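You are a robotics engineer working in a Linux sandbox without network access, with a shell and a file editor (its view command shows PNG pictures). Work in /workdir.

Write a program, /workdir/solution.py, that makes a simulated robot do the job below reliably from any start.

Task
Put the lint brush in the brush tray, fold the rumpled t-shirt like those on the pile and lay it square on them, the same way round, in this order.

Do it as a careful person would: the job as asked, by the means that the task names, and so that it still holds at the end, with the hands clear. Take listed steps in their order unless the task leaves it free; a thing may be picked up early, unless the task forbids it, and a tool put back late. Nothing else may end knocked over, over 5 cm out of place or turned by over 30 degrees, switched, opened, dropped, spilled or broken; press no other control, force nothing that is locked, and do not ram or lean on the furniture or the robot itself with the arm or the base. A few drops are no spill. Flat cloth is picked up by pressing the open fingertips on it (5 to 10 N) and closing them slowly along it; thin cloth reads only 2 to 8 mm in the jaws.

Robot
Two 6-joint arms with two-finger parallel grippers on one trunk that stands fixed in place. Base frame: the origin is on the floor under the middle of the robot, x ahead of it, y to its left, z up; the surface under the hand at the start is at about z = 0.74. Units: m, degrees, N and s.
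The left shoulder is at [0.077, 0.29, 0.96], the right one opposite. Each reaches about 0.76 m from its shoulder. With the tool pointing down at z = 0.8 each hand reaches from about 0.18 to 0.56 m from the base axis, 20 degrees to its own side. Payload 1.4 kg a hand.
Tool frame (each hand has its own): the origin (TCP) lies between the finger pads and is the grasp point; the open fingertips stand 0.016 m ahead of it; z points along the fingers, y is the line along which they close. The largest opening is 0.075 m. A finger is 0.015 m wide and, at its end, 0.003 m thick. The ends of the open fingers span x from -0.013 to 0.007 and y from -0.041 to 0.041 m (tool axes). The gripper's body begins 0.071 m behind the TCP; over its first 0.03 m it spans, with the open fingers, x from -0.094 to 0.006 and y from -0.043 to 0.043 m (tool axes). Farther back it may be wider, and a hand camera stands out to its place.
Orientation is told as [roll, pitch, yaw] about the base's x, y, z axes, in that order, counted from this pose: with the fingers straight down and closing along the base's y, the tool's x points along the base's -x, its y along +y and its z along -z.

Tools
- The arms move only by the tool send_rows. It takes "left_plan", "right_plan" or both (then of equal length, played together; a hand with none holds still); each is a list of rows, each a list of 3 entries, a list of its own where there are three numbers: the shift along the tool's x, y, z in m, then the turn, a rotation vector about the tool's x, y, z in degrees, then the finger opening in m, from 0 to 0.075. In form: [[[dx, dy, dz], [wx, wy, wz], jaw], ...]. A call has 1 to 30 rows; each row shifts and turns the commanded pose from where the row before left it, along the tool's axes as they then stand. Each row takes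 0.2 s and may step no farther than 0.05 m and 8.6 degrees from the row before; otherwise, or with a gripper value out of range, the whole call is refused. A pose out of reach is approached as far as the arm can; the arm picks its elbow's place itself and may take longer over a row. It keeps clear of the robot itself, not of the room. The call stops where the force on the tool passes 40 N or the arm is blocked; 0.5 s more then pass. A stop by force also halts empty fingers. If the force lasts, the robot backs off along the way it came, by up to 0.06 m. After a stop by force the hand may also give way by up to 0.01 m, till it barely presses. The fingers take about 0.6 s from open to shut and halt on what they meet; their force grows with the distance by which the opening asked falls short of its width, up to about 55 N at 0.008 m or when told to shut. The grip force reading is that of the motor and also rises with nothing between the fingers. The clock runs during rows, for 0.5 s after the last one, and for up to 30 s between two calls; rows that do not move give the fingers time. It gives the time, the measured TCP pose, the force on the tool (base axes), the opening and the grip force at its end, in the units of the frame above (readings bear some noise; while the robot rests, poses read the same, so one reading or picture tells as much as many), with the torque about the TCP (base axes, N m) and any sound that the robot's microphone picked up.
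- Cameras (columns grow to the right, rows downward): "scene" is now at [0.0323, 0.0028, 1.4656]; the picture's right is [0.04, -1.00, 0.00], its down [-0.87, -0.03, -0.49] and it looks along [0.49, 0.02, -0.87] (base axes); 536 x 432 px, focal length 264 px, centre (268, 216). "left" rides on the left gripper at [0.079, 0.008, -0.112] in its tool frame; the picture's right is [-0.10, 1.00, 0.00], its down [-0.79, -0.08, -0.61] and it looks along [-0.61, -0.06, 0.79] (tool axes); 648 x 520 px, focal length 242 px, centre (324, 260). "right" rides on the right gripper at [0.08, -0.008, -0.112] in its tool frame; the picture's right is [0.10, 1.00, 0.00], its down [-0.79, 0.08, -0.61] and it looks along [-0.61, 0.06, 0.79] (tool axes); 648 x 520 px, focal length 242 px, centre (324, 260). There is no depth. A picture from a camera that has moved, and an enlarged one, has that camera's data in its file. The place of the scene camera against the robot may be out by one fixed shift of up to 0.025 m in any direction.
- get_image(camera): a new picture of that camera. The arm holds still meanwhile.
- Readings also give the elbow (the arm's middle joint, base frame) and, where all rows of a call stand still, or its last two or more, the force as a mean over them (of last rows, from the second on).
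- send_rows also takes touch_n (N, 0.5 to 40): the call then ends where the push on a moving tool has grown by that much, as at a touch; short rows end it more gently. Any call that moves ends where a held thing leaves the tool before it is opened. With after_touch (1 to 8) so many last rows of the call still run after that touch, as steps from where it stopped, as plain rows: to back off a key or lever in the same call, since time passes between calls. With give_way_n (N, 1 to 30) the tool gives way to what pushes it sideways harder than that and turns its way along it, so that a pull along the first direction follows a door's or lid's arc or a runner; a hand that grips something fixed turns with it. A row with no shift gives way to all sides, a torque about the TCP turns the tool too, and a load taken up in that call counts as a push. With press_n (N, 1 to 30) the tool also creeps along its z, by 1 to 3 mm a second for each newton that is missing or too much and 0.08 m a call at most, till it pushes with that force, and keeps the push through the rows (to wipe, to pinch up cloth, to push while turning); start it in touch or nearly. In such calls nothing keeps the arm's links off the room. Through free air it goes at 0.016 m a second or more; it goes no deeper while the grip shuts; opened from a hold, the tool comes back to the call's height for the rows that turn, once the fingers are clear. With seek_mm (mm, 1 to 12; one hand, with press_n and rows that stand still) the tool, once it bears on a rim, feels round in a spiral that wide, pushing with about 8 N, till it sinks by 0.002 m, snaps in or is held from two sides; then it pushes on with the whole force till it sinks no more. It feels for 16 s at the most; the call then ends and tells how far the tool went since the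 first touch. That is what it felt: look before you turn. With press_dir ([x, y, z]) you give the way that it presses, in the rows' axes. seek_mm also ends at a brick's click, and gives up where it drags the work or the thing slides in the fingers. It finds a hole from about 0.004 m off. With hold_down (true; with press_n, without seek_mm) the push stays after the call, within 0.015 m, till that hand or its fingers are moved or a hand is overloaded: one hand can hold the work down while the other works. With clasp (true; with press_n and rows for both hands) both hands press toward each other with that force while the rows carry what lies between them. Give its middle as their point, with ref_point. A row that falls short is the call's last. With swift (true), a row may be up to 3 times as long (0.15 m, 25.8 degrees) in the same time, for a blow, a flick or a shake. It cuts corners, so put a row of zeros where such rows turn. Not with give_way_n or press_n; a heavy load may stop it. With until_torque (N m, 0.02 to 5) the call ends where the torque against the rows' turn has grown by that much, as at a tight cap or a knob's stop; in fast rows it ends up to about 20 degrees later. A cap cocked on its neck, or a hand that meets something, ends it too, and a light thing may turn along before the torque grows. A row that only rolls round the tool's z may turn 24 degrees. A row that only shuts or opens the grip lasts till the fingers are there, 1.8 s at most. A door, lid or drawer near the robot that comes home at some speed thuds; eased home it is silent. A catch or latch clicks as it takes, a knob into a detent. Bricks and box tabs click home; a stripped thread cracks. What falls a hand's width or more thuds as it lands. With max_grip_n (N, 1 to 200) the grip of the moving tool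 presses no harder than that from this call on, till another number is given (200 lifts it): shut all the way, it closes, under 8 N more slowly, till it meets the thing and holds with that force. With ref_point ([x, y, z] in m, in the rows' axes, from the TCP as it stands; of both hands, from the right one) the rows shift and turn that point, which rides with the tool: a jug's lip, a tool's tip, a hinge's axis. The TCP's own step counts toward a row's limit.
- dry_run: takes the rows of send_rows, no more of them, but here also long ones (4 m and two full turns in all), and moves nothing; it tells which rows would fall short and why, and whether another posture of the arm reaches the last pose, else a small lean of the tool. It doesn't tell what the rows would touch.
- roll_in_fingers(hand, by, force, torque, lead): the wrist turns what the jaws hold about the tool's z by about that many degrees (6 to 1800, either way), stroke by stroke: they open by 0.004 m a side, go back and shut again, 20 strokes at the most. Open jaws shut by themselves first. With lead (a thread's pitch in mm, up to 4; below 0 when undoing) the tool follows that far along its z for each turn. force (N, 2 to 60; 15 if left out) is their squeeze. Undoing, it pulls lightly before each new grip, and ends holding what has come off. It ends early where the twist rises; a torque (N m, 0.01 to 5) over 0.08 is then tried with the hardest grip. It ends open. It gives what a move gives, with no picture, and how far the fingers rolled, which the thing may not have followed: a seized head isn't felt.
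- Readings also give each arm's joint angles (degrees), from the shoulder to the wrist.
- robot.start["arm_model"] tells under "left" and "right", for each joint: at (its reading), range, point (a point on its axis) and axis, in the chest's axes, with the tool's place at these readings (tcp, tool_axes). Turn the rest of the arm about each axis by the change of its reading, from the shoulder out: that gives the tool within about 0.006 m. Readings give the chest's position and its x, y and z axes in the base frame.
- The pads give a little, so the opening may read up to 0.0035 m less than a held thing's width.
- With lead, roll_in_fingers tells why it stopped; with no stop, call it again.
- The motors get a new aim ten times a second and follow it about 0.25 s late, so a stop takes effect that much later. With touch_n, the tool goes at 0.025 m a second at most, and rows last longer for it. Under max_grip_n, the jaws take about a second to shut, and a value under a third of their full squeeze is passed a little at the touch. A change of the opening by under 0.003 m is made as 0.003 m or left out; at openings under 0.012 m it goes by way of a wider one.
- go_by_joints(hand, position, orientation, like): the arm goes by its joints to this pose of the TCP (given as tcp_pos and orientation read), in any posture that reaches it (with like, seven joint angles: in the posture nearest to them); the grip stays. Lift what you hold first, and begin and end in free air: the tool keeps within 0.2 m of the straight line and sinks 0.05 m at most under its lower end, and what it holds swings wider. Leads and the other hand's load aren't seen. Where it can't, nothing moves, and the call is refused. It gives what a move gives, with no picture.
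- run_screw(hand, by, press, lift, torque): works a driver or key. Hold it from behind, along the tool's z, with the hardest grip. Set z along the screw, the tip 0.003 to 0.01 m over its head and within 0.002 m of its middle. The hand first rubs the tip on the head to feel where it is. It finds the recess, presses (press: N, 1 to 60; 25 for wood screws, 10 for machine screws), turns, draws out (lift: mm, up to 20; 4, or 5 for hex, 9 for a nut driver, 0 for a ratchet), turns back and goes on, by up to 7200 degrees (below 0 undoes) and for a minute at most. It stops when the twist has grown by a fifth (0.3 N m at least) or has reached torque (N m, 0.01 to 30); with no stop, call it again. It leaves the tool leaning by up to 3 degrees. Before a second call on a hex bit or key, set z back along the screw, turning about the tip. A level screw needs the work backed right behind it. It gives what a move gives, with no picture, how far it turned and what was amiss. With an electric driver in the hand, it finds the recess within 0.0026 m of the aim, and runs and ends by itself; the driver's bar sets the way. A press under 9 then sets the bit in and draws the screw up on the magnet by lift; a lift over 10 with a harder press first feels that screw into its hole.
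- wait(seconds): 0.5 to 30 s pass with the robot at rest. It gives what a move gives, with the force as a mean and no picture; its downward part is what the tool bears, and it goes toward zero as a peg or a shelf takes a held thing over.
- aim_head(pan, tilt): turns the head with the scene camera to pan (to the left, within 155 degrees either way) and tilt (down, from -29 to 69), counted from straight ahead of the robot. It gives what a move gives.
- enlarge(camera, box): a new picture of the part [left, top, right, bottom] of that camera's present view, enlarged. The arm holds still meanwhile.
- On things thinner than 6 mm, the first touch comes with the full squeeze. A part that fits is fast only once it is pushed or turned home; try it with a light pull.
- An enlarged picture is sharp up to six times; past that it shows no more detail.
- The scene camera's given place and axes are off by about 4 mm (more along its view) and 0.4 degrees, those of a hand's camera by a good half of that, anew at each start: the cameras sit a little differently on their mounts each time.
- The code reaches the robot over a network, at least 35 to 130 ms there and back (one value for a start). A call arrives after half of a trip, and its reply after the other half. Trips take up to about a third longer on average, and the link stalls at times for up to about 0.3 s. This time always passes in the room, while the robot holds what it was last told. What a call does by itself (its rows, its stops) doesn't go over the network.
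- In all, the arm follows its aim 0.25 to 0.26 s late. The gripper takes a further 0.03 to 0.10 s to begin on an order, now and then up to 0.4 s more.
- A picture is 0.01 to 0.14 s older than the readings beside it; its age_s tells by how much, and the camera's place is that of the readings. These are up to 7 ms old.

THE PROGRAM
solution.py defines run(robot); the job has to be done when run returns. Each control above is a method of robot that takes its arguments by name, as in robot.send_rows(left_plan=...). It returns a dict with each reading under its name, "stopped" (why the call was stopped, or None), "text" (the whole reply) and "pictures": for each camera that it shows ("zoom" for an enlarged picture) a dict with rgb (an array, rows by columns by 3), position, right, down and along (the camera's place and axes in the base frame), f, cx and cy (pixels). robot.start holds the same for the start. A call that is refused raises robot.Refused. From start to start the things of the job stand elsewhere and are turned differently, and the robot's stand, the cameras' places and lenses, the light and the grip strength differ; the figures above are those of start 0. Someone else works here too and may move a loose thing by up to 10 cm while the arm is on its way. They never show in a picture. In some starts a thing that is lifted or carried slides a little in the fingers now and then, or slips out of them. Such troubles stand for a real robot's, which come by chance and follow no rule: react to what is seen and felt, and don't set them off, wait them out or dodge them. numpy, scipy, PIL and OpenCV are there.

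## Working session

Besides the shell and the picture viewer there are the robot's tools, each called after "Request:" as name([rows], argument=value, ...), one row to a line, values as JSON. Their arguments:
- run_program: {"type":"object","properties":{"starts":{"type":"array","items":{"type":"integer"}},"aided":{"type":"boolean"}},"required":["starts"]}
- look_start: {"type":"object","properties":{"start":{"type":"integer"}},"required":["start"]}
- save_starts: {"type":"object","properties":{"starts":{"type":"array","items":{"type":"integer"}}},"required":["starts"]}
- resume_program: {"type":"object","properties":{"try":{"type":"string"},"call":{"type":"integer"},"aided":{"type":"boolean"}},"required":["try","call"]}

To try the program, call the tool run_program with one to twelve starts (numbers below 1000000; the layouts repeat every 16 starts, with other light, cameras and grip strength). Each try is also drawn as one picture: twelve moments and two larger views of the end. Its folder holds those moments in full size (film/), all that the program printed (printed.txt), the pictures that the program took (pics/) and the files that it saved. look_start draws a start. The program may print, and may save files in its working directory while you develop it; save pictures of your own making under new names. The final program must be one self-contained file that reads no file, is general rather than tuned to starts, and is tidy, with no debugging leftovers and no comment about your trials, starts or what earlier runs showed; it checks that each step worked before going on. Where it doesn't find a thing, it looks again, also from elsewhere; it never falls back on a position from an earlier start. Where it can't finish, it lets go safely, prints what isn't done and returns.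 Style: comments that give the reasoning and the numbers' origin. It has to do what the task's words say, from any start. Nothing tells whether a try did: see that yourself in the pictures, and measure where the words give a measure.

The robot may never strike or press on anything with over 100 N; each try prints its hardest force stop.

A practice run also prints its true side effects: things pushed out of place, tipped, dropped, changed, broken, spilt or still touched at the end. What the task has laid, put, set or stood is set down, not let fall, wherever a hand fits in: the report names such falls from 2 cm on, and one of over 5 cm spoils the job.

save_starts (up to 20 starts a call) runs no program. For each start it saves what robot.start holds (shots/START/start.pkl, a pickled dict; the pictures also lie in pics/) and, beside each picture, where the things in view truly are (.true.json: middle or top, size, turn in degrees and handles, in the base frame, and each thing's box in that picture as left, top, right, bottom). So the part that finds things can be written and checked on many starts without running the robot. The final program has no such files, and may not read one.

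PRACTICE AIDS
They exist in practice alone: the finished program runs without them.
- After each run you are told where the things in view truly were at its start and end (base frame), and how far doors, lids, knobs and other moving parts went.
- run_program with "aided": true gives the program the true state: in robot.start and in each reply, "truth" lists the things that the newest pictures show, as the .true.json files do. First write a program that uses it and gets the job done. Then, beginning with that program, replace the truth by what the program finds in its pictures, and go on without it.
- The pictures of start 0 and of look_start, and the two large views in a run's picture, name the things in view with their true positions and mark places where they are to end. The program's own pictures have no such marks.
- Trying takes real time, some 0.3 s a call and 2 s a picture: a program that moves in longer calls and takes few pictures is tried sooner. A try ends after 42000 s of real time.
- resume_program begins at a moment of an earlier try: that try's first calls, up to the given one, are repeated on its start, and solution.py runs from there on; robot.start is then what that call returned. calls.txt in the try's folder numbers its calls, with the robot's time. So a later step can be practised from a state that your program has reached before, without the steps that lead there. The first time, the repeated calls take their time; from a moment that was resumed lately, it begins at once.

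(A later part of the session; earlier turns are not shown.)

```bash
cd /workdir; cat dev/shape.py dev/cloth.py
```

```text
from brush import *

PILE_TOP = TABLE + 0.04
X, Y = np.array([1.0, 0.0]), np.array([0.0, 1.0])


def outline(plan, mask):
    contours, _ = cv2.findContours(mask.astype(np.uint8), cv2.RETR_EXTERNAL, cv2.CHAIN_APPROX_NONE)
    c = max(contours, key=len)[:, 0]
    return plan.xy[c[:, 1], c[:, 0]]


def find_pile(plan):
    parts = blobs(opened(filled(plan.blue), 0.008), 0.04)
    def fullness(blob):
        _, _, a, b = box_of(plan.xy[blob])
        return blob.sum() * Plan.CELL ** 2 / (a * b)
    return max(parts, key=fullness)


def shirt_mask(plan, pile):
    return filled(blobs(opened(closed(plan.blue, 0.002) & ~grown(pile, 0.006), 0.004), 0.02)[0])


def find_collar(edge, toward):
    """The two collar points: ends of the hull's side that spans the neck hollow."""
    hull = np.sort(cv2.convexHull(np.round(edge * 1000).astype(np.int32), returnPoints=False)[:, 0])
    centre = edge.mean(0)
    best = None
    for i, j in zip(hull, np.roll(hull, -1)):
        a, b = edge[i], edge[j]
        span = np.linalg.norm(b - a)
        if not 0.12 < span < 0.21:
            continue
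        out = unit([b[1] - a[1], a[0] - b[0]])
        out *= np.sign(out @ (a - centre))
        between = edge[i:j] if i < j else np.r_[edge[i:], edge[:j]]
        depth = ((a - between) @ out).max()
        if 0.008 < depth < 0.05 and out @ toward > 0.7 and (best is None or out @ toward > best[0]):
            best = out @ toward, a, b, out
    return best and best[1:]


def ends_of_line(plan, mask, point, direction):
    s = np.arange(-0.8, 0.8, 0.001)
    pts = point + s[:, None] * direction
    rc = np.round(plan.cell(pts)).astype(int)
    ok = (rc >= 0).all(1) & (rc < mask.shape).all(1)
    inside = pts[ok][mask[rc[ok, 0], rc[ok, 1]]]
    return inside[0], inside[-1]


def fit_line(points):
    vx, vy, x, y = cv2.fitLine(points.astype(np.float32) * 1000, cv2.DIST_HUBER, 2, 0.01, 0.01)[:, 0]
    return np.array([x, y]) / 1000, np.array([vx, vy], float)


def walk(edge, start, end):
    """The outline from one of its points to another, the short way round."""
    n = len(edge)
    step = 1 if (end - start) % n < n / 2 else -1
    return edge[(start + step * np.arange((step * (end - start)) % n + 1)) % n]


def peaks(edge, reach=12):
    """How far each point of the outline stands out from the chord between its neighbours."""
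    before, after = np.roll(edge, reach, 0), np.roll(edge, -reach, 0)
    chord = after - before
    normal = np.c_[chord[:, 1], -chord[:, 0]] / np.maximum(np.linalg.norm(chord, axis=1), 1e-6)[:, None]
    normal *= np.sign(np.sum(normal * (edge - edge.mean(0))))
    return np.sum((edge - before) * normal, 1)


def side_line(plan, mask, ys, end):
    point, axis = fit_line(np.array([ends_of_line(plan, mask, y * Y, X)[end] for y in ys]))
    return point, axis * np.sign(axis[1])


class FarSide:
    """The far side of a shirt that lies across the table with its hem at the left."""

    def __init__(self, plan, mask):
        self.edge = edge = outline(plan, mask)
        self.corner = edge[np.argmax(edge @ [0.8, 1])]
        self.point, self.axis = side_line(plan, mask, self.corner[1] - np.linspace(0.04, 0.32, 25), 1)
        self.across = np.array([self.axis[1], -self.axis[0]])
        inward, up = (self.point - edge) @ self.across, (self.corner - edge) @ self.axis
        tip = int(np.argmax(0.5 * up - inward))
        sharp = peaks(edge)
        collar = int(np.argmax(np.where((inward > 0.11) & (inward < 0.23) & (up > 0.5), sharp + 0.1 * up - 0.02 * inward, -1)))
        self.top = walk(edge, collar, tip)
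        self.tip, self.collar = edge[tip], edge[collar]
        self.sharp, self.inward, self.length = sharp[collar], inward[collar], up[collar]

    def shoulder(self, inward):
        """The point of the shoulder's edge that lies so far inside the side seam."""
        return self.top[np.argmin(np.abs((self.point - self.top) @ self.across - inward))]


def sight(plan, near, pile, guess):
    """The shift that carries the scene camera's plan onto a hand camera's plan of the same cloth."""
    rgb = cv2.GaussianBlur(near.rgb.astype(np.float32), (0, 0), 0.8) + 4
    colour, grey = np.log(rgb[..., 2] / rgb[..., 0]), rgb.mean(-1)
    table = near.seen & (near.xy[..., 0] - guess[0] > 0.18)
    cloth = colour > np.mean(np.percentile(colour[table], [6, 94]))
    finger = ~cloth & (grey < 0.42 * np.percentile(grey[table & ~cloth], 90))
    middle = near.xy.mean((0, 1))
    weight = np.exp(-0.5 * np.sum((near.xy - middle) ** 2, -1) / 0.06 ** 2) * ~grown(opened(finger, 0.002) | ~table, 0.004)
    for z in (TABLE, PILE_TOP):
        weight *= ~pile.covers(near.lift(near.xy, z) - guess, 0.012)
    n = 20
    row, col = np.round(plan.cell(near.origin - guess)).astype(int)
    pad = 200
    known = np.pad(plan.blue, pad)[pad + row - n:pad + row + cloth.shape[0] + n, pad + col - n:pad + col + cloth.shape[1] + n]
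    wrong = cv2.matchTemplate(known.astype(np.float32), (weight * (1 - 2 * cloth)).astype(np.float32), cv2.TM_CCORR) + np.sum(weight * cloth)
    shifts = near.origin - plan.origin + Plan.CELL * (np.moveaxis(np.mgrid[-n:n + 1, -n:n + 1], 0, -1) + [row, col])
    cost = wrong * Plan.CELL ** 2 + 0.4 * np.sum((shifts - guess) ** 2, -1)
    best = np.unravel_index(np.argmin(cost), cost.shape)
    return shifts[best], wrong[best] / weight.sum()


class Pile:
    def __init__(self, plan):
        self.mask = find_pile(plan)
        self.edge = plan.lift(outline(plan, self.mask), PILE_TOP - 0.008)
        self.middle, self.yaw, self.length, self.width = box_of(self.edge)
        self.print = find_print(plan, self.mask, PILE_TOP)

    def covers(self, xy, margin=0.0):
        rel = xy - self.middle
        return (np.abs(rel @ heading(self.yaw)) < self.length / 2 + margin) & (np.abs(rel @ heading(self.yaw + 90)) < self.width / 2 + margin)


def find_print(plan, region, z):
    """Middle and bearing of the white lettering on a shirt's chest, if it shows within the region."""
    inner = ~grown(~region, 0.016)
    around = cv2.medianBlur(np.clip(100 * plan.blueness + 100, 0, 255).astype(np.uint8), 31) / 100 - 1
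    light = cv2.medianBlur(np.clip(200 * plan.light, 0, 255).astype(np.uint8), 31) / 200
    white = inner & (plan.blueness < 0.72 * around) & (plan.light > 1.2 * light)
    for word in blobs(grown(white, 0.014), 0.0015)[:1]:
        points = plan.lift(plan.xy[word & white], z)
        middle, yaw, length, width = box_of(points)
        if length > 0.025:
            return middle, bearing(np.linalg.svd(points - points.mean(0), full_matrices=False)[2][0]), length
    return None
from shape import *

LENGTH, BODY, WIDTH = 0.677, 0.5, 0.286
FLAP = (BODY - WIDTH) / 2


def take(body, plan, pile, grips, surface=TABLE, force=6):
    """Each hand checks its spot with its own camera, then pinches."""
    todo, spots, openings = list(grips), {}, {}
    for attempt in range(3):
        over = {}
        for h in todo:
            R = body.level(h, np.maximum(grips[h].xy - grips[h].sweep + body.offset(), [0.235, -1]), grips[h], surface)
            xy, opening = grips[h].spot(body.offset(), R)
            over[h] = xy, R, opening
        if attempt:
            body.must({h: (at(xy, surface + 0.05), R, opening) for h, (xy, R, opening) in over.items()})
        else:
            body.hover(over, surface + 0.05)
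        for h in todo:
            shift, wrong = sight(plan, body.glance(h, over[h][0], plan.z), pile, body.offset())
            body.robot.log('sight', h, grips[h].xy.round(3), shift.round(3), round(wrong, 3))
            if not attempt and wrong < 0.04 and over[h][1][2, 2] < -0.93:
                body.shifts.append(shift)
            if wrong > 0.08:
                shift = body.offset()
            if len(body.shifts) > 4:
                shift = body.offset() + np.clip(shift - body.offset(), -0.008, 0.008)
            grips[h].shift = shift
            spots[h], openings[h] = grips[h].spot(shift, over[h][1])
        body.pinch({h: spots[h] for h in todo}, surface, force + 2 * attempt, openings, {h: grips[h].sweep for h in todo})
        for h in todo:
            grips[h].got = (body.touch[h][:2] - grips[h].shift - grips[h].edge) @ grips[h].inward
            body.robot.log('pinched', h, 'deep', round(grips[h].got, 4), 'of', round((grips[h].xy - grips[h].edge) @ grips[h].inward, 4), 'width', body.width(h))
        todo = [h for h in todo if not (grips[h].least if attempt < 2 else 0.001) < body.width(h) < 0.025]
        for h in todo:
            grips[h].deepen()
        if not todo:
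            return {h: xy + grips[h].sweep for h, xy in spots.items()}
    raise Trouble("the fingers got no cloth")


class Line:
    """The shirt held along y between both hands, as on a clothes line."""

    def __init__(self, body, span, yaws, left=0.412):
        self.body, self.span, self.yaws, self.left = body, span, yaws, left

    def move(self, path, step=0.04, rest=0, **how):
        """path: x, z and how much shorter than the taut span the line is there."""
        ways = {h: [] for h in HANDS}
        for x, z, ease in path:
            pitch = np.clip(220 * (z - 0.95), 0, 75) - np.clip(200 * (0.34 - x), 0, 20)
            for h, y in (("left", self.left), ("right", self.left - self.span + ease)):
                ways[h].append((np.array([x, y, z]), tilt(pitch, 0) @ attitude(self.yaws[h]), None))
        self.last = path[-1]
        self.body.must(ways, step=step, rest=rest, **how)

    def measured(self):
        return self.body.pose("left")[0][1] - self.body.pose("right")[0][1]

    def tighten(self, lag):
        """Draw the hands apart till the cloth holds them back by this much more than the joints' friction does."""
        free = self.span - self.measured()
        for _ in range(7):
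            self.span += 0.02
            self.move([self.last], step=0.02, rest=1)
            held = self.span - self.measured() - free
            self.body.robot.log('span', round(self.span, 3), round(free, 3), round(held, 3))
            if held > lag - 0.004:
                break
        self.span += lag - held


def lay(body, line, lag=0.018, near=0.265, out=0.7, mid=0.63, top=1.32):
    line.move([(0.52, top - 0.05, 0.03), (0.52, top, 0)], rest=1)
    line.tighten(lag)
    body.robot.get_image(camera="scene")
    line.move([(0.5, top + 0.01, 0), (out, top - 0.02, 0), (mid, 1.13, 0.005), (near + 0.09, 0.85, lag), (near, 0.785, lag + 0.015), (near, 0.752, lag + 0.02)],
              step=[0.02, 0.047, 0.047, 0.04, 0.03, 0.02])
    body.release({"left": 0.008 * Y, "right": -0.008 * Y})
    body.park()


def spread(body, pile, from_tip=0.19, inset=0.012, hem_in=0.06, band_yaw=125, **how):
    plan = body.look()
    plan = Plan(plan.pic, TABLE + 0.025, plan.area)
    mask = shirt_mask(plan, pile.mask)
    edge = outline(plan, mask)
    tip = edge[np.argmax(edge @ [0.6, 1])]
    shoulder = ends_of_line(plan, mask, tip - from_tip * Y, X)[1] - inset * X
    for attempt in range(3):
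        spot = shoulder + body.offset() - 0.015 * attempt * X
        R = attitude(band_yaw)
        body.hover({"right": (spot, R, 0.055)}, TABLE + 0.06)
        body.glance("right", spot)
        body.pinch({"right": spot}, force=4)
        if 0.001 < body.width("right") < 0.025:
            break
    else:
        raise Trouble("the fingers got no cloth")
    body.must({"right": [(at(shoulder + [0.02, 0.0], 0.83), None, None), (np.array([0.6, -0.13, 0.87]), attitude(band_yaw * 0.8), None)]})
    plan = body.look()
    mask = shirt_mask(plan, pile.mask)
    edge = outline(plan, mask)
    corner = edge[np.argmax(edge @ [-1, 1])]
    hem = ends_of_line(plan, mask, corner - hem_in * Y, X)[0]
    take(body, plan, pile, {"left": Grip(hem, X, 50, 0.008, 0.05, dip=3)})
    line = Line(body, 0.55, {"left": -20, "right": -75 if band_yaw < 60 else 10})
    body.must({"left": (np.array([0.38, 0.3, 0.95]), attitude(15), None), "right": (np.array([0.56, -0.14, 0.97]), attitude(line.yaws["right"]), None)})
    lay(body, line, **how)


def turn_over(body, pile, plan, right_yaw=15, line_yaws=(-20, 50), from_collar=0.092, from_corner=0.095, **how):
    mask = shirt_mask(plan, pile.mask)
    side = FarSide(plan, mask)
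    if side.sharp > 0.009 and 0.13 < side.inward < 0.225:
        shoulder = side.top[np.argmin(np.abs(np.linalg.norm(side.top - side.collar, axis=1) - from_collar))]
    else:
        shoulder = side.shoulder(0.174 - from_collar)
    hem = ends_of_line(plan, mask, side.corner - from_corner * side.across, side.axis)[1]
    turned = bearing(side.across)
    body.robot.log('turn', 'area', round(mask.sum() * Plan.CELL ** 2, 4), side.collar, *np.round([side.sharp, side.inward, side.length, turned], 3), hem, shoulder)
    take(body, plan, pile, {"left": Grip(hem, -side.axis, min(turned, 0) - 14, 0.02, 0.054, dip=4, sweep=0.008, least=0.0027), "right": Grip(shoulder, side.axis, turned + right_yaw, 0.009, 0.046)})
    line = Line(body, min(np.linalg.norm(hem - shoulder) - 0.053, 0.6), dict(zip(HANDS, line_yaws)), 0.406)
    line.move([(0.53, 0.93, 0.01)])
    lay(body, line, **how)


def strip_of(plan, mask):
    edge = outline(plan, mask)
    low, high = np.percentile(edge[:, 1], [1, 99])
    ys = np.linspace(low + 0.05, high - 0.04, 25)
    (near, a), (far, b) = side_line(plan, mask, ys, 0), side_line(plan, mask, ys, 1)
    axis = unit(a + b)
    return edge, (near, a), (far, b), axis, np.array([axis[1], -axis[0]])


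class Lay:
    """Measures of the shirt as it was laid down: hem at the left, near side folded in."""

    def __init__(self, plan, pile):
        self.plan, mask = plan, shirt_mask(plan, pile.mask)
        self.side = side = FarSide(plan, mask)
        low, high = np.percentile(side.edge[:, 1], [1, 99])
        self.point, self.axis = side_line(plan, mask, np.linspace(low + 0.06, high - 0.05, 25), 0)
        self.across = np.array([self.axis[1], -self.axis[0]])
        collar = find_collar(side.edge, -self.axis)
        self.collar = collar and (collar[0] + collar[1]) / 2
        inner = ~grown(~mask, 0.012)
        self.face_up = find_print(plan, mask, TABLE) is not None
        light = np.log(plan.light)
        creases = cv2.GaussianBlur(light, (0, 0), 1.5) - cv2.GaussianBlur(light, (0, 0), 5)
        back = ~grown(~mask, 0.025) & ((plan.xy - self.point) @ self.across > 0.15) & (plan.xy[..., 1] > 0.1)
        self.measures = dict(area=mask.sum() * Plan.CELL ** 2, skew=bearing(side.axis) - bearing(self.axis), wide=(side.corner - self.point) @ self.across,
                             collar=(self.collar - self.point) @ self.across if collar else 0, sleeve=(side.tip - side.point) @ side.across, rough=creases[back].std(), turned=bearing(self.axis) - 90, white=np.sum(inner & ~plan.blue))

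    def neat(self):
        limits = dict(area=(0.24, 0.3), skew=(-3, 7), wide=(0.335, 0.405), collar=(0.122, 0.165), sleeve=(0.06, 0.14), rough=(0, 0.017))
        return all(low <= self.measures[name] <= high for name, (low, high) in limits.items())
```

```bash
cd /workdir; cat dev/planP.py dev/planU.py /tmp/u1.py /tmp/simU.py dev/dbg.py
```

```text
from cloth import *


def fold_far(body, pile, lay, hem_width=0.26, grip_out=0.158, short=0.03, end_lean=28, rise=0.7):
    edge = lay.side.edge
    neck = (lay.collar - lay.point) @ lay.across
    # The fold runs from the shoulder, as far from the collar's middle as the near fold is, to the hem.
    point = lay.collar + (np.clip(neck + 0.136, 0.268, 0.284) - neck) * lay.across
    axis = unit(lay.point + ((lay.side.corner - lay.point) @ lay.axis) * lay.axis + hem_width * lay.across - point)
    across = np.array([axis[1], -axis[0]])
    corner = edge[np.argmax(edge @ (across + axis))]
    top = walk(edge, int(np.argmax(edge @ (across - 0.5 * axis))), int(np.argmax(edge @ -axis)))
    top = top[np.linalg.norm(top - top[0], axis=1) > 0.025]
    sleeve = top[np.argmin(np.abs((top - point) @ across - grip_out))]
    body.robot.log('far', point.round(3), round(bearing(axis), 1), 'neck', round(neck, 3), 'corner', corner, sleeve)
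    turned = min(bearing(lay.side.across), 3)
    grips = {"left": Grip(corner - 0.008 * across, heading(turned - 108), turned - 18, 0.008, 0.045),
             "right": Grip(sleeve, heading(turned + 120), turned + 30, 0.008, 0.044)}
    spots = take(body, lay.plan, pile, grips)
    beyond = {h: (g.xy - point) @ across - {"left": 0.0, "right": 0.027}[h] for h, g in grips.items()}

    def place(h, part, z, more=0.0):
        """part: 1 at the grip, 0 over the fold, -1 at the mirrored grip."""
        lean = np.interp(part, [-1, 1], [end_lean, 20])
        yaw = grips[h].yaw * np.clip(part, -0.4, 1)
        return at(spots[h] + ((part - 1) * beyond[h] - more) * across, TABLE + z), tilt(lean, 0) @ attitude(yaw), None

    body.must({h: [place(h, 0.55, 0.02 + 0.6 * rise * b), place(h, 0, 0.015 + rise * b), place(h, -0.5, 0.02 + 0.5 * rise * b), place(h, -1, 0.04, -short)] for h, b in beyond.items()}, step=0.025)
    now = body.look()
    fold, direction = side_line(now, shirt_mask(now, pile.mask), np.linspace(0.0, 0.26, 20), 1)
    wide = {h: (fold + direction * ((g.xy - fold) @ axis) - point) @ across for h, g in grips.items()}
    body.robot.log('held', {h: round(w, 4) for h, w in wide.items()})
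    more = {h: np.clip(2 * (w - {"left": 0.0, "right": 0.012}[h]), 0.0, 0.06) - short for h, w in wide.items()}
    body.must({h: [place(h, -1, 0.03, more[h] - 0.004), place(h, -1, 0.012, more[h])] for h in HANDS}, step=0.015)
    body.release({h: -0.015 * across for h in HANDS})
    body.park()


def corners_of(plan, mask, end):
    """A strip's near and far corners at one end (-1: right, 1: left), and its direction."""
    edge, near, far, axis, across = strip_of(plan, mask)
    return edge, axis, across, [ends_of_line(plan, mask, line[0] + inset * across, line[1])[end > 0] - inset * across for line, inset in ((near, 0.018), (far, -0.018))]


def pleat(body, pile, grip_y=0.25, hem_y=0.215):
    """Draw the hem into the right hand's reach; the slack goes into a loose pleat."""
    plan = body.look()
    mask = shirt_mask(plan, pile.mask)
    edge, axis, across, shoulders = corners_of(plan, mask, -1)
    middle = np.mean(shoulders, axis=0)
    hem = ends_of_line(plan, mask, middle, axis)[1]
    body.robot.log('strip', round(bearing(axis), 1), shoulders, hem, [round(float(np.ptp(np.array(ends_of_line(plan, mask, middle + s * axis, across)) @ across)), 3) for s in np.arange(0.02, 0.66, 0.07)])
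    sides = ends_of_line(plan, mask, middle + (grip_y - middle[1]) * axis, across)
    grips = {"left": Grip(sides[1], -across, bearing(across) - 90, 0.006, 0.044, dip=5), "right": Grip(sides[0], across, bearing(across) + 90, 0.006, 0.044, dip=5, lean=40)}
    spots = take(body, plan, pile, grips)
    draw = hem[1] - hem_y
    turns = {h: body.aim[h][1] for h in HANDS}
    body.must({h: [(at(spots[h] - part * draw * axis, z), turns[h], None) for part, z in ((0.2, 0.795), (0.7, 0.8), (1, 0.78), (1, 0.765))] for h in HANDS}, step=0.025)
    body.release({"left": -0.003 * across, "right": 0.003 * across})
    body.park()
    return middle, axis, (hem - middle) @ axis


class Pair:
    """Both hands on opposite side edges of the cloth, a fixed span apart."""

    def __init__(self, body, span):
        self.body, self.span = body, span

    def move(self, stops, step, **how):
        """stops: middle, height, bearing from the left hand to the right one, and the two attitudes."""
        ways = {h: [(at(xy + side * self.span / 2 * heading(turn), z), attitudes[k], None) for xy, z, turn, *attitudes in stops]
                for k, (h, side) in enumerate((("left", -1), ("right", 1)))}
        self.body.must(ways, step=step, **how)


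def fold_hem(body, pile, strip, below=0.06, beyond=0.018, apex=0.15, band=0.012, roll=1.0, taut=0.008):
    _, axis, length = strip
    across = np.array([axis[1], -axis[0]])
    turned = bearing(across)
    plan = body.look()
    mask = shirt_mask(plan, pile.mask)
    edge = outline(plan, mask)
    ends = [ends_of_line(plan, mask, strip[0] + side * 0.112 * across, axis)[0] for side in (-1, 1)]
    sides = ends_of_line(plan, mask, np.mean(ends, axis=0) + below * axis, across)
    body.robot.log('shoulders', strip[0], ends, sides)
    near, far = (edge[np.argmax(edge @ (axis + sign * 0.7 * across))] for sign in (-1, 1))
    along = unit(far - near)
    inward = np.array([along[1], -along[0]])
    body.robot.log('hem', near, far)
    grips = {"left": Grip(far + band * inward, -along, bearing(along) - 90, 0.006, 0.044, dip=5),
             "right": Grip(near + band * inward, along, bearing(along) + 90, 0.006, 0.044, dip=5, lean=36)}
    spots = take(body, plan, pile, grips)
    body.robot.log('spots', spots, body.touch)
    pair = Pair(body, np.linalg.norm(body.touch["right"][:2] - body.touch["left"][:2]) + taut)
    base = np.mean(sides, axis=0) + body.offset() + (grips["right"].got - grips["left"].got) / 2 * across
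    first = ((spots["left"] + spots["right"]) / 2 - base) @ axis
    land = band + 0.005 - beyond

    def go(stops, step):
        pair.move([(base + up * axis, TABLE + z, turned + 180, tilt(left[1], 180) @ attitude(-90 + roll * left[0]), tilt(right[2], 90) @ tilt(right[1], 0) @ attitude(90 - roll * right[0])) for up, z, left, right in stops], step)

    go([(first - 0.05, 0.075, (10, 10), (5, 8, 38)), (land + 0.27, 0.7 * apex + 0.02, (70, 15), (40, 22, 25)), (land + 0.21, apex, (130, 12), (100, 25, 10)), (land + apex - 0.02, apex, (150, 0), (135, 12, 0))], 0.03)
    body.look()
    go([(land + 0.05, 0.08, (148, 0), (150, 0, 0)), (land, 0.04, (146, 0), (158, 0, 0))], 0.025)
    goals = {h: body.aim[h][0] for h in HANDS}
    body.settle(goals, tries=2)
    body.look()
    body.play(body.tracks({h: [(body.aim[h][0] - 0.02 * UP, None, None)] for h in HANDS}, 0.013))
    body.release({h: -0.012 * axis for h in HANDS})
    body.park()
    body.look((0.18, 0.6, -0.3, 0.2))
    return sides, axis, (length - below - beyond) / 2 - 0.012, below


def stack(body, pile, packet, size=0.0, deep=0.026):
    sides, axis, hang, below = packet
    plan = body.look()
    plan = Plan(plan.pic, TABLE + 0.01, plan.area)
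    across = np.array([axis[1], -axis[0]])
    turned = bearing(across)
    # Where the hem's half overhangs the shoulders' half, the outer finger has to land outside that too.
    outer = ends_of_line(plan, shirt_mask(plan, pile.mask), np.mean(sides, axis=0), across)
    more = [np.clip(side * (o - s) @ across - 0.006, 0, 0.018) for side, o, s in zip((-1, 1), outer, sides)]
    body.robot.log('packet', round(turned, 1), sides, outer, more)
    grips = {"left": Grip(sides[0], heading(turned), turned - 90, deep, 0.056 + more[0], dip=7, sweep=deep - 0.012 + more[0] / 2, least=0.0034),
             "right": Grip(sides[1], heading(turned + 183), turned + 93, deep, 0.056 + more[1], dip=8, lean=24, sweep=deep - 0.012 + more[1] / 2, least=0.0034)}
    take(body, plan, pile, {"left": grips["left"]}, force=6)
    body.must({"left": (None, tilt(48, -100) @ attitude(-85), None)})
    take(body, plan, pile, {"right": grips["right"]}, force=6)
    pair = Pair(body, (body.touch["right"] - body.touch["left"])[:2] @ across + 0.008)
    mid = (body.touch["left"] + body.touch["right"])[:2] / 2
    ahead = heading(wrap(pile.yaw, 180))
    left = np.array([-ahead[1], ahead[0]])
    last = bearing(ahead) - 90
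    length = hang + below + 0.012
    end = pile.middle + body.offset() + (length / 2 - max(size - length, 0) * 1.5 - below - 0.012) * ahead + (grips["right"].got - grips["left"].got) / 2 * left
    start = end - (hang - 0.016) * ahead
    high = PILE_TOP + hang + 0.035
    body.robot.log('carry', pair.span, round(hang, 3), round(length, 3), start, end)

    def go(stops, step, **how):
        pair.move([(xy, z, turn, tilt(l[2], 0) @ tilt(l[1], -90) @ attitude(l[0]), tilt(r[2], 0) @ tilt(r[1], 90) @ attitude(r[0])) for xy, z, turn, l, r in stops], step, **how)

    go([(mid + 0.025 * axis, 0.85, turned, (-85, 55, 0), (90, 5, 0)), (mid + 0.08 * axis, 0.95, turned, (-85, 72, 0), (80, 0, 10)), (mid + 0.14 * axis, 1.04, turned - 10, (-85, 78, 0), (65, 0, 20))], 0.03)
    body.robot.get_image(camera="scene")
    go([(np.array([0.39, 0.03]), 1.05, -85, (-85, 75, 5), (-25, 55, 15)), (np.array([0.39, -0.02]), 1.06, -90, (-75, 75, 5), (-105, 60, 20))], 0.03)
    body.robot.get_image(camera="scene")
    go([(np.array([0.37, -0.09]), high, -90, (-55, 75, 0), (-130, 50, 25)), (np.array([0.33, -0.27]), high, -90, (-40, 72, 0), (-140, 0, 30)), (start, high, last, (-35, 72, 0), (-155, -15, 25))], 0.03, rest=2)
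    body.robot.get_image(camera="scene")
    go([(start, high - 0.035, last, (-35, 72, 0), (-155, -15, 25)), (start + 0.05 * ahead, high - 0.075, last, (-35, 70, 10), (-155, -5, 22)),
        (end - 0.05 * ahead, PILE_TOP + 0.11, last, (-30, 55, 25), (-150, 10, 18)),
        (end - 0.01 * ahead, PILE_TOP + 0.055, last, (-25, 52, 25), (-148, 15, 10)), (end, PILE_TOP + 0.025, last, (-20, 52, 25), (-145, 15, 5))], 0.025)
    body.robot.get_image(camera="scene")
    body.release({"left": 0.02 * left, "right": -0.02 * left}, opening=0.03)
    body.go({"left": (np.array([0.35, -0.08, 0.93]), attitude(-30), None), "right": (np.array([0.35, -0.52, 0.96]), attitude(-80), None)})
    body.park()


def tug(body, pile, sides):
    ahead = heading(wrap(pile.yaw, 180))
    left = np.array([-ahead[1], ahead[0]])
    plan = body.look((0.16, 0.62, -0.6, -0.2))
    middle, yaw, _ = find_print(plan, filled(blobs(plan.blue, 0.02)[0]), PILE_TOP + 0.026)
    up = heading(bearing(ahead) + wrap(yaw - pile.print[1], 180))
    body.robot.log('print', (middle - pile.print[0]).round(3), round(wrap(yaw - pile.print[1], 180), 1))
    for side in sides:
        rise = 0.152 if side else 0.16
        spot = middle + (rise - 0.012) * up + side * np.array([-up[1], up[0]]) + body.offset()
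        goal = pile.print[0] + (rise - 0.012 + 0.008) * ahead + side * left + body.offset()
        R = body.level("right", spot, Grip(spot, -up, bearing(up) - 90, dip=6), PILE_TOP)
        body.must({"right": [(at(spot, 0.9), R, 0.05), (at(spot, PILE_TOP + 0.06), R, 0.05)]})
        body.glance("right", spot)
        body.pinch({"right": spot}, PILE_TOP, 4)
        body.robot.log('tug', side, spot, goal, body.touch["right"], body.width("right"))
        R = attitude(bearing(ahead) - 90)
        body.must({"right": [(at((spot + goal) / 2, PILE_TOP + 0.055), R, None), (at(goal + 0.005 * ahead, PILE_TOP + 0.04), R, None), (at(goal + 0.005 * ahead, PILE_TOP + 0.016), R, None)]}, step=0.012)
        body.release({"right": 0.014 * ahead})
        body.robot.get_image(camera="scene")
    body.park(["right"])
from planP import *


class Drape:
    def __init__(self, body, pile, below=0.04, deep=0.018):
        self.body, self.pile, self.below = body, pile, below
        plan = body.look()
        mask = shirt_mask(plan, pile.mask)
        edge, axis, across, shoulders = corners_of(plan, mask, -1)
        middle = np.mean(shoulders, axis=0)
        self.hang = (ends_of_line(plan, mask, middle, axis)[1] - middle) @ axis - below
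        sides = ends_of_line(plan, mask, middle + below * axis, across)
        turned = bearing(across)
        body.robot.log('sides', sides, self.hang)
        grips = {"left": Grip(sides[0], heading(turned), turned - 90, deep, 0.05, dip=5, sweep=deep - 0.01, least=0.002),
                 "right": Grip(sides[1], heading(turned + 183), turned + 93, deep, 0.05, dip=8, lean=24, sweep=deep - 0.01, least=0.002)}
        take(body, plan, pile, {"left": grips["left"]})
        body.must({"left": (None, tilt(48, -100) @ attitude(-85), None)})
        take(body, plan, pile, {"right": grips["right"]})
        self.pair = Pair(body, (body.touch["right"] - body.touch["left"])[:2] @ across + 0.004)
        mid = (body.touch["left"] + body.touch["right"])[:2] / 2
        self.ahead = heading(wrap(pile.yaw, 180))
        self.left = np.array([-self.ahead[1], self.ahead[0]])
        self.middle = pile.middle + body.offset() + (grips["right"].got - grips["left"].got) / 2 * self.left
        self.go([(mid + 0.025 * axis, 0.85, turned, (-85, 55, 0), (90, 5, 0)), (mid + 0.07 * axis, 0.95, turned, (-85, 72, 0), (80, 0, 10)), (mid + 0.12 * axis, 1.1, turned - 10, (-85, 80, 0), (65, 0, 30))], 0.04)
        body.robot.get_image(camera="scene")
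        self.go([(np.array([0.42, -0.03]), 1.25, -80, (-85, 85, 10), (-25, 70, 30)), (np.array([0.42, -0.05]), 1.36, -90, (-85, 95, 15), (-90, 80, 45))], 0.04)
        body.robot.get_image(camera="scene")

    def go(self, stops, step, **how):
        """Attitudes: the roll of the fingers, their lean, and its bearing counted forward from inward."""
        self.pair.move([(xy, z, turn, attitude(l[0] + l[2], l[1], l[2] - 90), attitude(r[0] - r[2], r[1], 90 - r[2])) for xy, z, turn, l, r in stops], step, **how)

    def over(self, stops, step=0.04, **how):
        """stops: distance ahead of the pile's middle and height over its top."""
        self.go([(self.middle + x * self.ahead, PILE_TOP + h, bearing(self.ahead) - 90,
                  (np.interp(h, [0.03, 0.15, 0.4], [-35, -50, -80]), np.interp(h, [0.03, 0.35, 0.64], [56, 80, 135]), np.interp(x, [-0.18, 0.1], [5 + 20 * h, 20])),
                  (np.interp(h, [0.03, 0.35, 0.64], [-125, -60, -75]), np.interp(h, [0.03, 0.35, 0.64], [16, 45, 115]), np.interp(h, [0.03, 0.35], [20, 85]))) for x, h in stops], step, **how)
def trial(b,pile):
    r=b.robot;d=Drape(b,pile);H=d.hang+.035;snap=lambda:r.get_image(camera='scene')
    d.go([(np.array([0.4,-0.1]),PILE_TOP+H,-90,(-80,115,10),(-80,110,60))],.04,rest=3);snap()
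    d.over([(-.06,H)],rest=4);snap();dbg.state(b,'hang')
    end=.18-.03-d.below+.008;up=.365-.03-d.below
    def finish():
        d.over([(-.17,up+.05)],.03);snap();r.get_image(camera='right')
        d.over([(-.17,up+.02),(-.17+.5*up,.5*up+.03)],.03);snap()
        d.over([(end-.03,.07),(end,.035)],.025);b.look((.16,.62,-.6,-.2))
    d.over([(-.175,H+.005),(-.155,H+.005),(-.065,H),(-.025,H-.02),(.005,H-.055),(.015,H-.1)],.0469);snap()
    finish();dbg.state(b,'u1')
    d.over([(-.17+.5*up,.5*up+.03),(-.15,up+.03),(-.1,H)],.04,rest=4);snap()
    d.over([(-.1,H-.045),(.04,H-.16),(0,H-.19)],.025);snap()
    finish();dbg.state(b,'u2')
    b.release({"left": 0.016 * d.left, "right": -0.016 * d.left}, opening=0.03)
    b.go({"left": (np.array([0.35, -0.08, 0.93]), attitude(-30), None), "right": (np.array([0.35, -0.52, 0.96]), attitude(-80), None)})
    b.park()
import sys;sys.path.insert(0,'/workdir/dev')
from sim import *
from planU import *
STRIP=[(.228,.435),(.485,.435),(.505,-.22),(.45,-.245),(.44,-.23),(.37,-.22),(.3,-.23),(.288,-.245),(.228,-.22)]
exec(open(sys.argv[1]).read());stage('u',trial,STRIP);print(f.now['clock'])
import sys,time,pickle,json,numpy as np
class Spy:
    """logs every call to log.txt"""
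    def __init__(s,robot):
        s._r=robot;s.Refused=robot.Refused;s.start=dict(robot.start);s.n=0;s.t0=time.time();s.truth=robot.start.get('truth')
        s.f=open('log.txt','w',buffering=1)
        if 'arm_model' not in s.start: s.start['arm_model']=pickle.load(open('/workdir/shots/0/start.pkl','rb'))['arm_model']
        s.body=None
    def log(s,*a): print(*a,file=s.f)
    def shirt(s):
        for t in s.truth or []:
            if t['name']=='cleanroom t-shirt': return t
    def __getattr__(s,name):
        fn=getattr(s._r,name)
        def call(**kw):
            r=fn(**kw);s.n+=1
            if r.get('truth'): s.truth=r['truth']
            o={k:(len(v) if 'plan' in k else v) for k,v in kw.items()}
            s.log(f'#{s.n} {name} {o} t={r.get("clock")} real={time.time()-s.t0:.0f}',*(['STOP',r['stopped']] if r.get('stopped') else []),*[f'!!{k}: {v}' for k,v in r.items() if 'reach' in k or 'sound' in k or 'short' in k])
            if name=='send_rows':
                for h in('left','right'):
                    if h+'_plan' in kw: s.log('     ',h[0],r[h+'_tcp_pos'],r[h+'_orientation'],'F',r[h+'_wrist_force'],'w',r[h+'_width'],'g',r[h+'_gripper_force'])
            if name in('enlarge','get_image') and kw['camera']=='scene' and r.get('truth') and s.shirt():
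                t=s.shirt();s.log('      shirt',t.get('own_corners'),'neck',t.get('neck'),'open',t.get('lies_open'),'top',t.get('top_z'),{k:v for k,v in t.items() if k not in('own_corners','neck','lies_open','top_z','corners','box','name','centre')})
            if name=='enlarge' and r.get('truth'): s.log('      things',[(t['name'][:10],t.get('centre') or t.get('top'),t.get('yaw'),t.get('tilt'),t.get('size')) for t in r['truth'] if t['name']!='cleanroom t-shirt'])
            return r
        return call
def which(robot):
    import os
    return int(os.getcwd().split('start')[-1].split('_')[0])
def state(body,tag):
    pickle.dump(dict(aim=body.aim,jaw=body.jaw,view=body.view,shifts=body.shifts,pile=getattr(body,"pile",None),n=body.robot.n),open(f'state_{tag}.pkl','wb'));body.robot.log('== state',tag,'after call',body.robot.n)
def restore(body,path):
    d=pickle.load(open(path,'rb'));body.aim=d['aim'];body.jaw=d['jaw'];body.view=d["view"];body.shifts=d.get("shifts",[np.array([0,.003])]*3);body.pile=d["pile"]
```

```bash
cd /workdir; cat dev/brush.py dev/fake.py dev/clear.py dev/sim.py; ls runs | tail -20; ls runs/048_start4
```

```text
from motion import *

GRIP_BACK = 0.036
HANDLE = 0.011
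RELAY, RELAY_YAW = np.array([0.325, 0.21]), -5.0


def brush_attitude(body, hand, spot, yaw):
    """Fingers across the handle. The right hand takes it leaned, as it has to be at the far tray, so the brush lands nearly flat."""
    reach = body.reach[hand]
    turns = sorted((yaw, yaw + 180), key=lambda turn: abs(wrap(turn)))
    options = [attitude(turns[0], lean, turns[0] + 90) for lean in (22, 26, 30) if hand == "right"]
    options += [reach.leaned(spot, attitude(turn), lean) for turn in turns for lean in range(0, 57, 2)]
    for R in options:
        if min(reach.slack(spot, R), reach.slack(spot + 0.04 * UP, R)) > 0.012:
            return R
    raise Trouble("the brush is out of reach")


def grip_brush(body, hand, middle, yaw, on_cloth):
    """Grip the handle just behind the head. Returns the gripped point of its axis, the brush's bearing and the tool's attitude."""
    spot = at(middle - GRIP_BACK * heading(yaw), TABLE)
    R = brush_attitude(body, hand, spot, yaw)
    high = 0.06 if spot[1] > 0.19 else 0.1
    body.must({hand: [(spot + [0.02, 0, 0.17], R, OPEN), (spot + high * UP, R, OPEN)]})
    near = body.glance(hand, middle, TABLE + BRUSH_TOP, 0.16)
    pad = find_pad(near)
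    body.robot.log('pad', hand, middle.round(3), round(yaw), pad)
    if pad:
        # A pad that looks too long lies higher than the table: on the shirt or on the pile.
        eye = near.pic["position"][2]
        top = eye - (eye - near.z) * PAD_LENGTH / pad[2]
        top = np.clip(top, near.z, near.z + 0.045) if on_cloth else near.z
        yaw += wrap(pad[1] - yaw, 180)
        seen = near.lift(pad[0], top) - PAD_TO_MIDDLE * heading(yaw)
        if np.linalg.norm(seen - middle) > 0.045 + top - near.z:
            raise Trouble("the brush has been moved")
        spot = at(seen - GRIP_BACK * heading(yaw), top - BRUSH_TOP)
        R = brush_attitude(body, hand, spot, yaw)
    tip = spot + HANDLE * UP + 0.008 * R[:, 2] + 0.014 * abs(R[2, 1]) * UP
    # Along the fingers' own line the handle stays between them, whatever its true height.
    above = tip - 0.04 * R[:, 2]
    body.must({hand: (above, R, 0.058)}, step=0.03)
    body.settle({hand: above}, tries=1)
    body.play(body.tracks({hand: [(body.aim[hand][0] + 0.034 * R[:, 2], None, None)]}, 0.012))
    body.press_shut([hand], 2, 0.04)
    if not 0.015 < body.width(hand) < 0.04:
        raise Trouble("the fingers missed the brush's handle")
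    return spot + HANDLE * UP, yaw, R, tip


def carry_brush(body, hand, way, step):
    body.must({hand: way}, step=step)
    if body.width(hand) < 0.012:
        raise Trouble("the brush slipped out of the fingers")


def let_go_brush(body, hand):
    p, R = body.aim[hand]
    body.jaws([hand], [0.042])
    body.go({hand: [(p - 0.045 * R[:, 2] + 0.02 * UP, R, None), (p - 0.1 * R[:, 2] + 0.06 * UP, R, None)]}, step=[0.02, 0.045])


def pass_brush_on(body, middle, yaw, on_cloth):
    """The left hand lays the brush where the right hand, which alone reaches the tray, can take it."""
    hold, yaw, R, tip = grip_brush(body, "left", middle, yaw, on_cloth)
    turn = wrap(RELAY_YAW - yaw, 180)
    R2 = attitude(RELAY_YAW)
    goal = at(RELAY - GRIP_BACK * heading(yaw + turn), TABLE + 0.004)
    carry_brush(body, "left", [(at(goal, tip[2] + 0.025), R2, None), (goal, R2, None)], [0.03, 0.012])
    let_go_brush(body, "left")
    body.park(["left"])


def tray_pose(body, tray, hold, yaw, R, tip):
    """Tool pose that lays the held brush along the tray's middle, rolled as little as the reach allows."""
    centre, tray_yaw = tray[:2]
    along = heading(tray_yaw)
    centre = centre - along * np.clip(0.1 * along @ (centre - body.reach["right"].base), -0.012, 0.012)
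    for roll in sorted(range(-20, 51, 2), key=abs):
        for head in (tray_yaw, tray_yaw + 180):
            out = head + 90 if heading(head + 90) @ (centre - body.reach["right"].base) > 0 else head - 90
            out += 0.4 * wrap(body.reach["right"].toward(centre) - out)
            turn = tilt(roll, out) @ spin(np.radians(head - yaw) * UP)
            # A rolled head touches the tray's floor with its edge, 0.024 m from the axis.
            goal = at(centre - GRIP_BACK * heading(head), TABLE + 0.006 + HANDLE + 0.02 * abs(np.sin(np.radians(roll)))) + turn @ (tip - hold)
            R2 = turn @ R
            if min(body.reach["right"].slack(goal + rise * UP, R2) for rise in (0, 0.035)) > 0.012:
                return goal, R2
    raise Trouble("the tray is out of reach")


def tray_offset(body, tray):
    """How far the right hand's camera sees the tray to the side of where the scene camera put it."""
    centre, yaw = tray[:2]
    near = body.glance("right", centre, TABLE + TRAY_RIM * 0.7, 0.2)
    side = heading(wrap(yaw + 90, 180))
    # Only the picture above the fingertips is free of the gripper.
    free = near.seen & (project(near.pic, np.dstack([near.xy, np.full(near.seen.shape, near.z)]))[..., 1] < project(near.pic, body.pose("right")[0])[1] - 10)
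    along, across = (near.xy - centre) @ heading(yaw), (near.xy - centre) @ side
    band = free & (np.abs(along) < 0.1) & (np.abs(across) < 0.095) & ~near.blue
    dull = opened(band & (near.light < 0.7 * np.percentile(near.light[band], 90)), 0.004)
    if dull.sum() < 500:
        return np.zeros(2)
    # The held brush hides the far rim; the near one is 0.056 m from the middle.
    shift = np.percentile(across[dull], 1) + 0.056
    body.robot.log('tray', round(shift, 3), dull.sum())
    return side * shift if abs(shift) < 0.03 else np.zeros(2)


def put_in_tray(body, middle, yaw, on_cloth):
    body.must({"right": (np.array([0.32, -0.1, 0.935]), attitude(20), None)})
    hold, yaw, R, tip = grip_brush(body, "right", middle, yaw, on_cloth)
    tray = find_tray(body.look())
    if tray is None:
        raise Trouble("the tray is not to be seen")
    goal, R2 = tray_pose(body, tray, hold, yaw, R, tip)
    # Low over the rumpled shirt (0.05 m high), so that a brush that slips doesn't fall far.
    half = R @ spin(Rotation.from_matrix(R.T @ R2).as_rotvec() / 2)
    carry_brush(body, "right", [(at(tip, 0.83), R, None), (np.array([0.47, -0.06, 0.85]), half, None),
                                (at(goal - [0.04, 0, 0], 0.84), R2, None), (goal + 0.04 * UP, R2, None)], [0.025, 0.04, 0.04, 0.025])
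    goal = goal + at(tray_offset(body, tray), 0)
    body.play(body.tracks({"right": [(goal + 0.025 * UP + body.aim["right"][0] - body.pose("right")[0], R2, None)]}, 0.015))
    body.settle({"right": goal + 0.025 * UP}, tries=1)
    body.play(body.tracks({"right": [(body.aim["right"][0] - 0.027 * UP, None, None)]}, 0.009))
    let_go_brush(body, "right")
    body.park(["right"])


def in_tray(brush, tray):
    """Both ends of the brush (0.185 x 0.048 m) lie within the tray's floor (0.25 x 0.1 m)."""
    ends = brush[0] + np.outer([-0.085, 0.085], heading(brush[1])) - tray[0]
    return np.all(np.abs(ends @ heading(tray[1])) < 0.125) and np.all(np.abs(ends @ heading(tray[1] + 90)) < [0.04, 0.025])


def stow_brush(body):
    for attempt in range(8):
        plan = body.look()
        brush, tray = find_brush(plan), find_tray(plan)
        body.robot.log('brush', brush, tray)
        try:
            if not brush or not tray:
                raise Trouble("the brush or its tray is not to be seen")
            if in_tray(brush, tray):
                return
            grip = at(brush[0] - GRIP_BACK * heading(brush[1]), TABLE)
            on_cloth = plan.blue[np.linalg.norm(plan.xy - grip[:2], axis=-1) < 0.04].mean() > 0.35
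            if grip[1] > 0.19 and (np.linalg.norm(brush[0] - RELAY) > 0.035 or abs(wrap(brush[1] - RELAY_YAW, 180)) > 20):
                pass_brush_on(body, *brush, on_cloth)
            else:
                put_in_tray(body, *brush, on_cloth)
        except Trouble as trouble:
            print("Brush:", trouble)
            body.give_up_hold()
    raise Trouble("the brush is not in its tray")
"""dry run of the solution against saved pictures: checks code paths and reach"""
import sys,pickle,glob,numpy as np,os
from top import loadpic
from core import *
from clear import clearance
class Fake:
    Refused=RuntimeError
    def __init__(s,zooms):
        s.start=pickle.load(open('/workdir/shots/1/start.pkl','rb'));s.now=dict(s.start);s.now.pop('pictures');s.zooms=list(zooms);s.t=0
        s.reach={h:Reach(s.start['arm_model'][h],s.start['chest position']) for h in HANDS}
    def send_rows(s,**kw):
        r=dict(s.now);pose={h:(np.array(r[h+'_tcp_pos']),Rotation.from_euler('xyz',r[h+'_orientation'],degrees=True).as_matrix()@DOWN) for h in HANDS}
        n=max(len(v) for k,v in kw.items() if k.endswith('_plan'));worst=(1,'');bad=None
        for i in range(n):
            for h in HANDS:
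                if h+'_plan' not in kw: continue
                d,w,j=kw[h+'_plan'][i];p,R=pose[h];k=3 if kw.get('swift') else 1
                assert np.linalg.norm(d)<=.05*k and np.linalg.norm(w)<=8.6*k,(d,w)
                p=p+R@d;R=R@spin(np.radians(w));pose[h]=p,R
                sl,q,dd=s.reach[h].solve(p,R)
                if sl<.001 or dd<.1 or (np.abs(q-[0,90,0])>[87,87,117]).any(): bad=(h,i,np.round(p,3),round(sl,3),np.round(q),round(dd,2))
                r[h+'_tcp_pos']=list(np.round(p,5));r[h+'_orientation']=list(Rotation.from_matrix(R@DOWN).as_euler('xyz',degrees=True));r[h+'_width']=max(j,.004)
            c=clearance(pose,.035)
            if c[0]<worst[0]: worst=(round(c[0],3),c[1],i,[np.round(pose[h][0],2).tolist() for h in HANDS])
        if bad: print('UNREACH call',s.t,*bad)
        if worst[0]<.015: print('CLOSE call',s.t,*worst)
        s.t+=1;r['clock']=round(r['clock']+.2*n+.6,1);s.now=r;return r
    def aim_head(s,**k): return s.now
    def get_image(s,camera): return {'pictures':{camera:s.start['pictures'][camera]}}
    def enlarge(s,**k): return {'pictures':{'zoom':loadpic(s.zooms.pop(0) if len(s.zooms)>1 else s.zooms[0])}}
if __name__=='__main__':
    os.makedirs('/tmp/f_start0',exist_ok=True);zs=[os.path.abspath(z) for z in sys.argv[1:]];os.chdir('/tmp/f_start0')
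    import runpy
    runpy.run_path('/workdir/solution.py')['run'](Fake(zs))
"""capsule model of the arms: clearance between them, to the wall, platform and table"""
import pickle,numpy as np
from core import *
S=pickle.load(open('/workdir/shots/1/start.pkl','rb'))
REACH={h:Reach(S['arm_model'][h],S['chest position']) for h in HANDS}
def parts(h,tcp,R):
    r=REACH[h];wrist=tcp-R@r.tool;out=at(unit(wrist[:2]-r.base),0);z=R[:,2];u=unit([z@out,z[2]])
    v=np.array([np.linalg.norm(wrist[:2]-r.base),wrist[2]])-r.neck*u-r.shoulder;d=np.linalg.norm(v)
    a=np.arccos(np.clip((d*d+r.upper**2-r.fore**2)/(2*d*r.upper),-1,1));e=r.shoulder+r.upper*heading(bearing(v)+np.degrees(a))
    P=lambda q:at(r.base,q[1])+out*q[0]
    T=lambda *q:tcp+R@np.array(q)
    segs={'base':(at(r.base,.89),P(r.shoulder),.05),'upper':(P(r.shoulder),P(e),.045),'fore':(P(e),P(r.shoulder+v),.045),'neck':(P(r.shoulder+v),wrist,.04),
          'hand':(wrist,T(-.044,0,-.105),.036),'rail':(T(-.044,-.025,-.09),T(-.044,.025,-.09),.03),'rail2':(T(-.075,0,-.086),T(-.01,0,-.086),.02),'cam':(T(-.02,0,-.125),T(.08,0,-.115),.018),'finger':(T(-.04,0,-.07),T(0,0,.006),.01)}
    s=np.linspace(0,1,9)[:,None]
    return {k:(a+(b-a)*s,rad) for k,(a,b,rad) in segs.items()}
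def clearance(poses,margin=0):
    P={h:parts(h,*poses[h]) for h in HANDS};out=[]
    for k,(a,ra) in P['left'].items():
        for m,(b,rb) in P['right'].items(): out.append((np.linalg.norm(a[:,None]-b,axis=2).min()-ra-rb-margin-(.02 if margin and 'upper' in (k,m) else 0),f'L{k}-R{m}'))
    for h in HANDS:
        out.append((room(poses[h][0]+TIP*poses[h][1][:,2],poses[h][1])+.008,h+' platform'))
        for k,(a,r) in P[h].items():
            out.append((.495-a[:,1].max()-r+.015,f'{h} {k}-wall'))
            if k!='finger':
                top=np.where((a[:,1]<-.24)&(a[:,0]<.56),.78,.74);out.append(((a[:,2]-top).min()-r+.015,f'{h} {k}-table'))
            if k not in('base','upper'): out.append((np.linalg.norm(a[:,:2]-[0,0],axis=1).min()-r-.04,f'{h} {k}-post'))
    return min(out)
import sys,os;sys.path.insert(0,'/workdir/dev')
import fake,cloth,dbg,shape,motion
from cloth import *
from top import loadpic
os.makedirs('/tmp/f_start0',exist_ok=True)
import pickle
ST=pickle.load(open('/workdir/runs/048_start4/state_strip.pkl','rb'));base=dict(ST['view']);base['position']=np.array(base['position'])
def paint(poly):
    """the start picture with the shirt replaced by a polygon"""
    p=dict(base);im=p['rgb'].copy();q=dict(p,position=p['position']+[.004,.001,-.013])
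    P=lambda pts:np.round(project(q,[(x,y,.745) for x,y in pts])).astype(np.int32)
    cv2.fillPoly(im,[P([(.19,.49),(.9,.49),(.9,-.18),(.63,-.25),(.19,-.25)])],[200,185,165]);cv2.fillPoly(im,[P([(x+.012,y) for x,y in poly])],[65,105,145]);p['rgb']=im;return p
DOWNP=[(.215,.435),(.6,.435),(.6,.05),(.66,.02),(.72,-.08),(.5,-.2),(.44,-.225),(.43,-.21),(.36,-.2),(.29,-.21),(.278,-.225),(.215,-.205)]
STRIP=[(.215,.435),(.5,.435),(.5,-.205),(.44,-.225),(.43,-.21),(.36,-.2),(.29,-.21),(.278,-.225),(.215,-.205)]
PLEAT=[(.23,.135),(.51,.135)]+STRIP[2:]
PACK=[(.215,.135),(.5,.135)]+STRIP[2:]
class F(fake.Fake):
    cur=base
    def enlarge(s,**k): return {'pictures':{'zoom':s.cur}}
os.chdir('/tmp/f_start0');f=F([]);r=dbg.Spy(f);b=Body(r);b.face_table();b.park();b.view=base
cloth.sight=lambda plan,near,pile,guess:(guess,0)
g0=Body.glance
def glance(self,hand,xy,z=.745,size=.12):
    p=g0(self,hand,xy,z,size);p.blue[:]=False;return p
Body.glance=glance
pile=ST['pile'];print(pile.middle,pile.length,pile.width,pile.yaw)
def stage(n,fn,poly=None,**k):
    print('--',n,'from call',f.t)
    if poly: f.cur=paint(poly)
    return fn(b,pile,**k)
UP1=[(.215,.44),(.6,.435),(.59,.05),(.63,.04),(.69,-.06),(.5,-.19),(.44,-.225),(.43,-.21),(.36,-.2),(.29,-.21),(.278,-.225),(.215,-.205)]
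if __name__=='__main__':
    stage('spread',spread);stage('turn',turn_over,UP1);stage('far',fold_far,DOWNP);s=stage('pleat',pleat,STRIP);stage('hem',fold_hem,PLEAT,strip=s);stage('stack',stack,PACK);print(f.now['clock'])
039_start0
040_start0
041_start0
042_start0
043_start0
044_start0
045_start0
046_start0
047_start0
047_start1
047_start2
047_start3
047_start4
047_start5
048_start0
048_start1
048_start2
048_start3
048_start4
048_start5
calls.txt
film.png
log.txt
printed.txt
solution.py
state_brush.pkl
state_done.pkl
state_down0.pkl
state_down1.pkl
state_down2.pkl
state_laid.pkl
state_packet.pkl
state_pleat.pkl
state_strip.pkl
```

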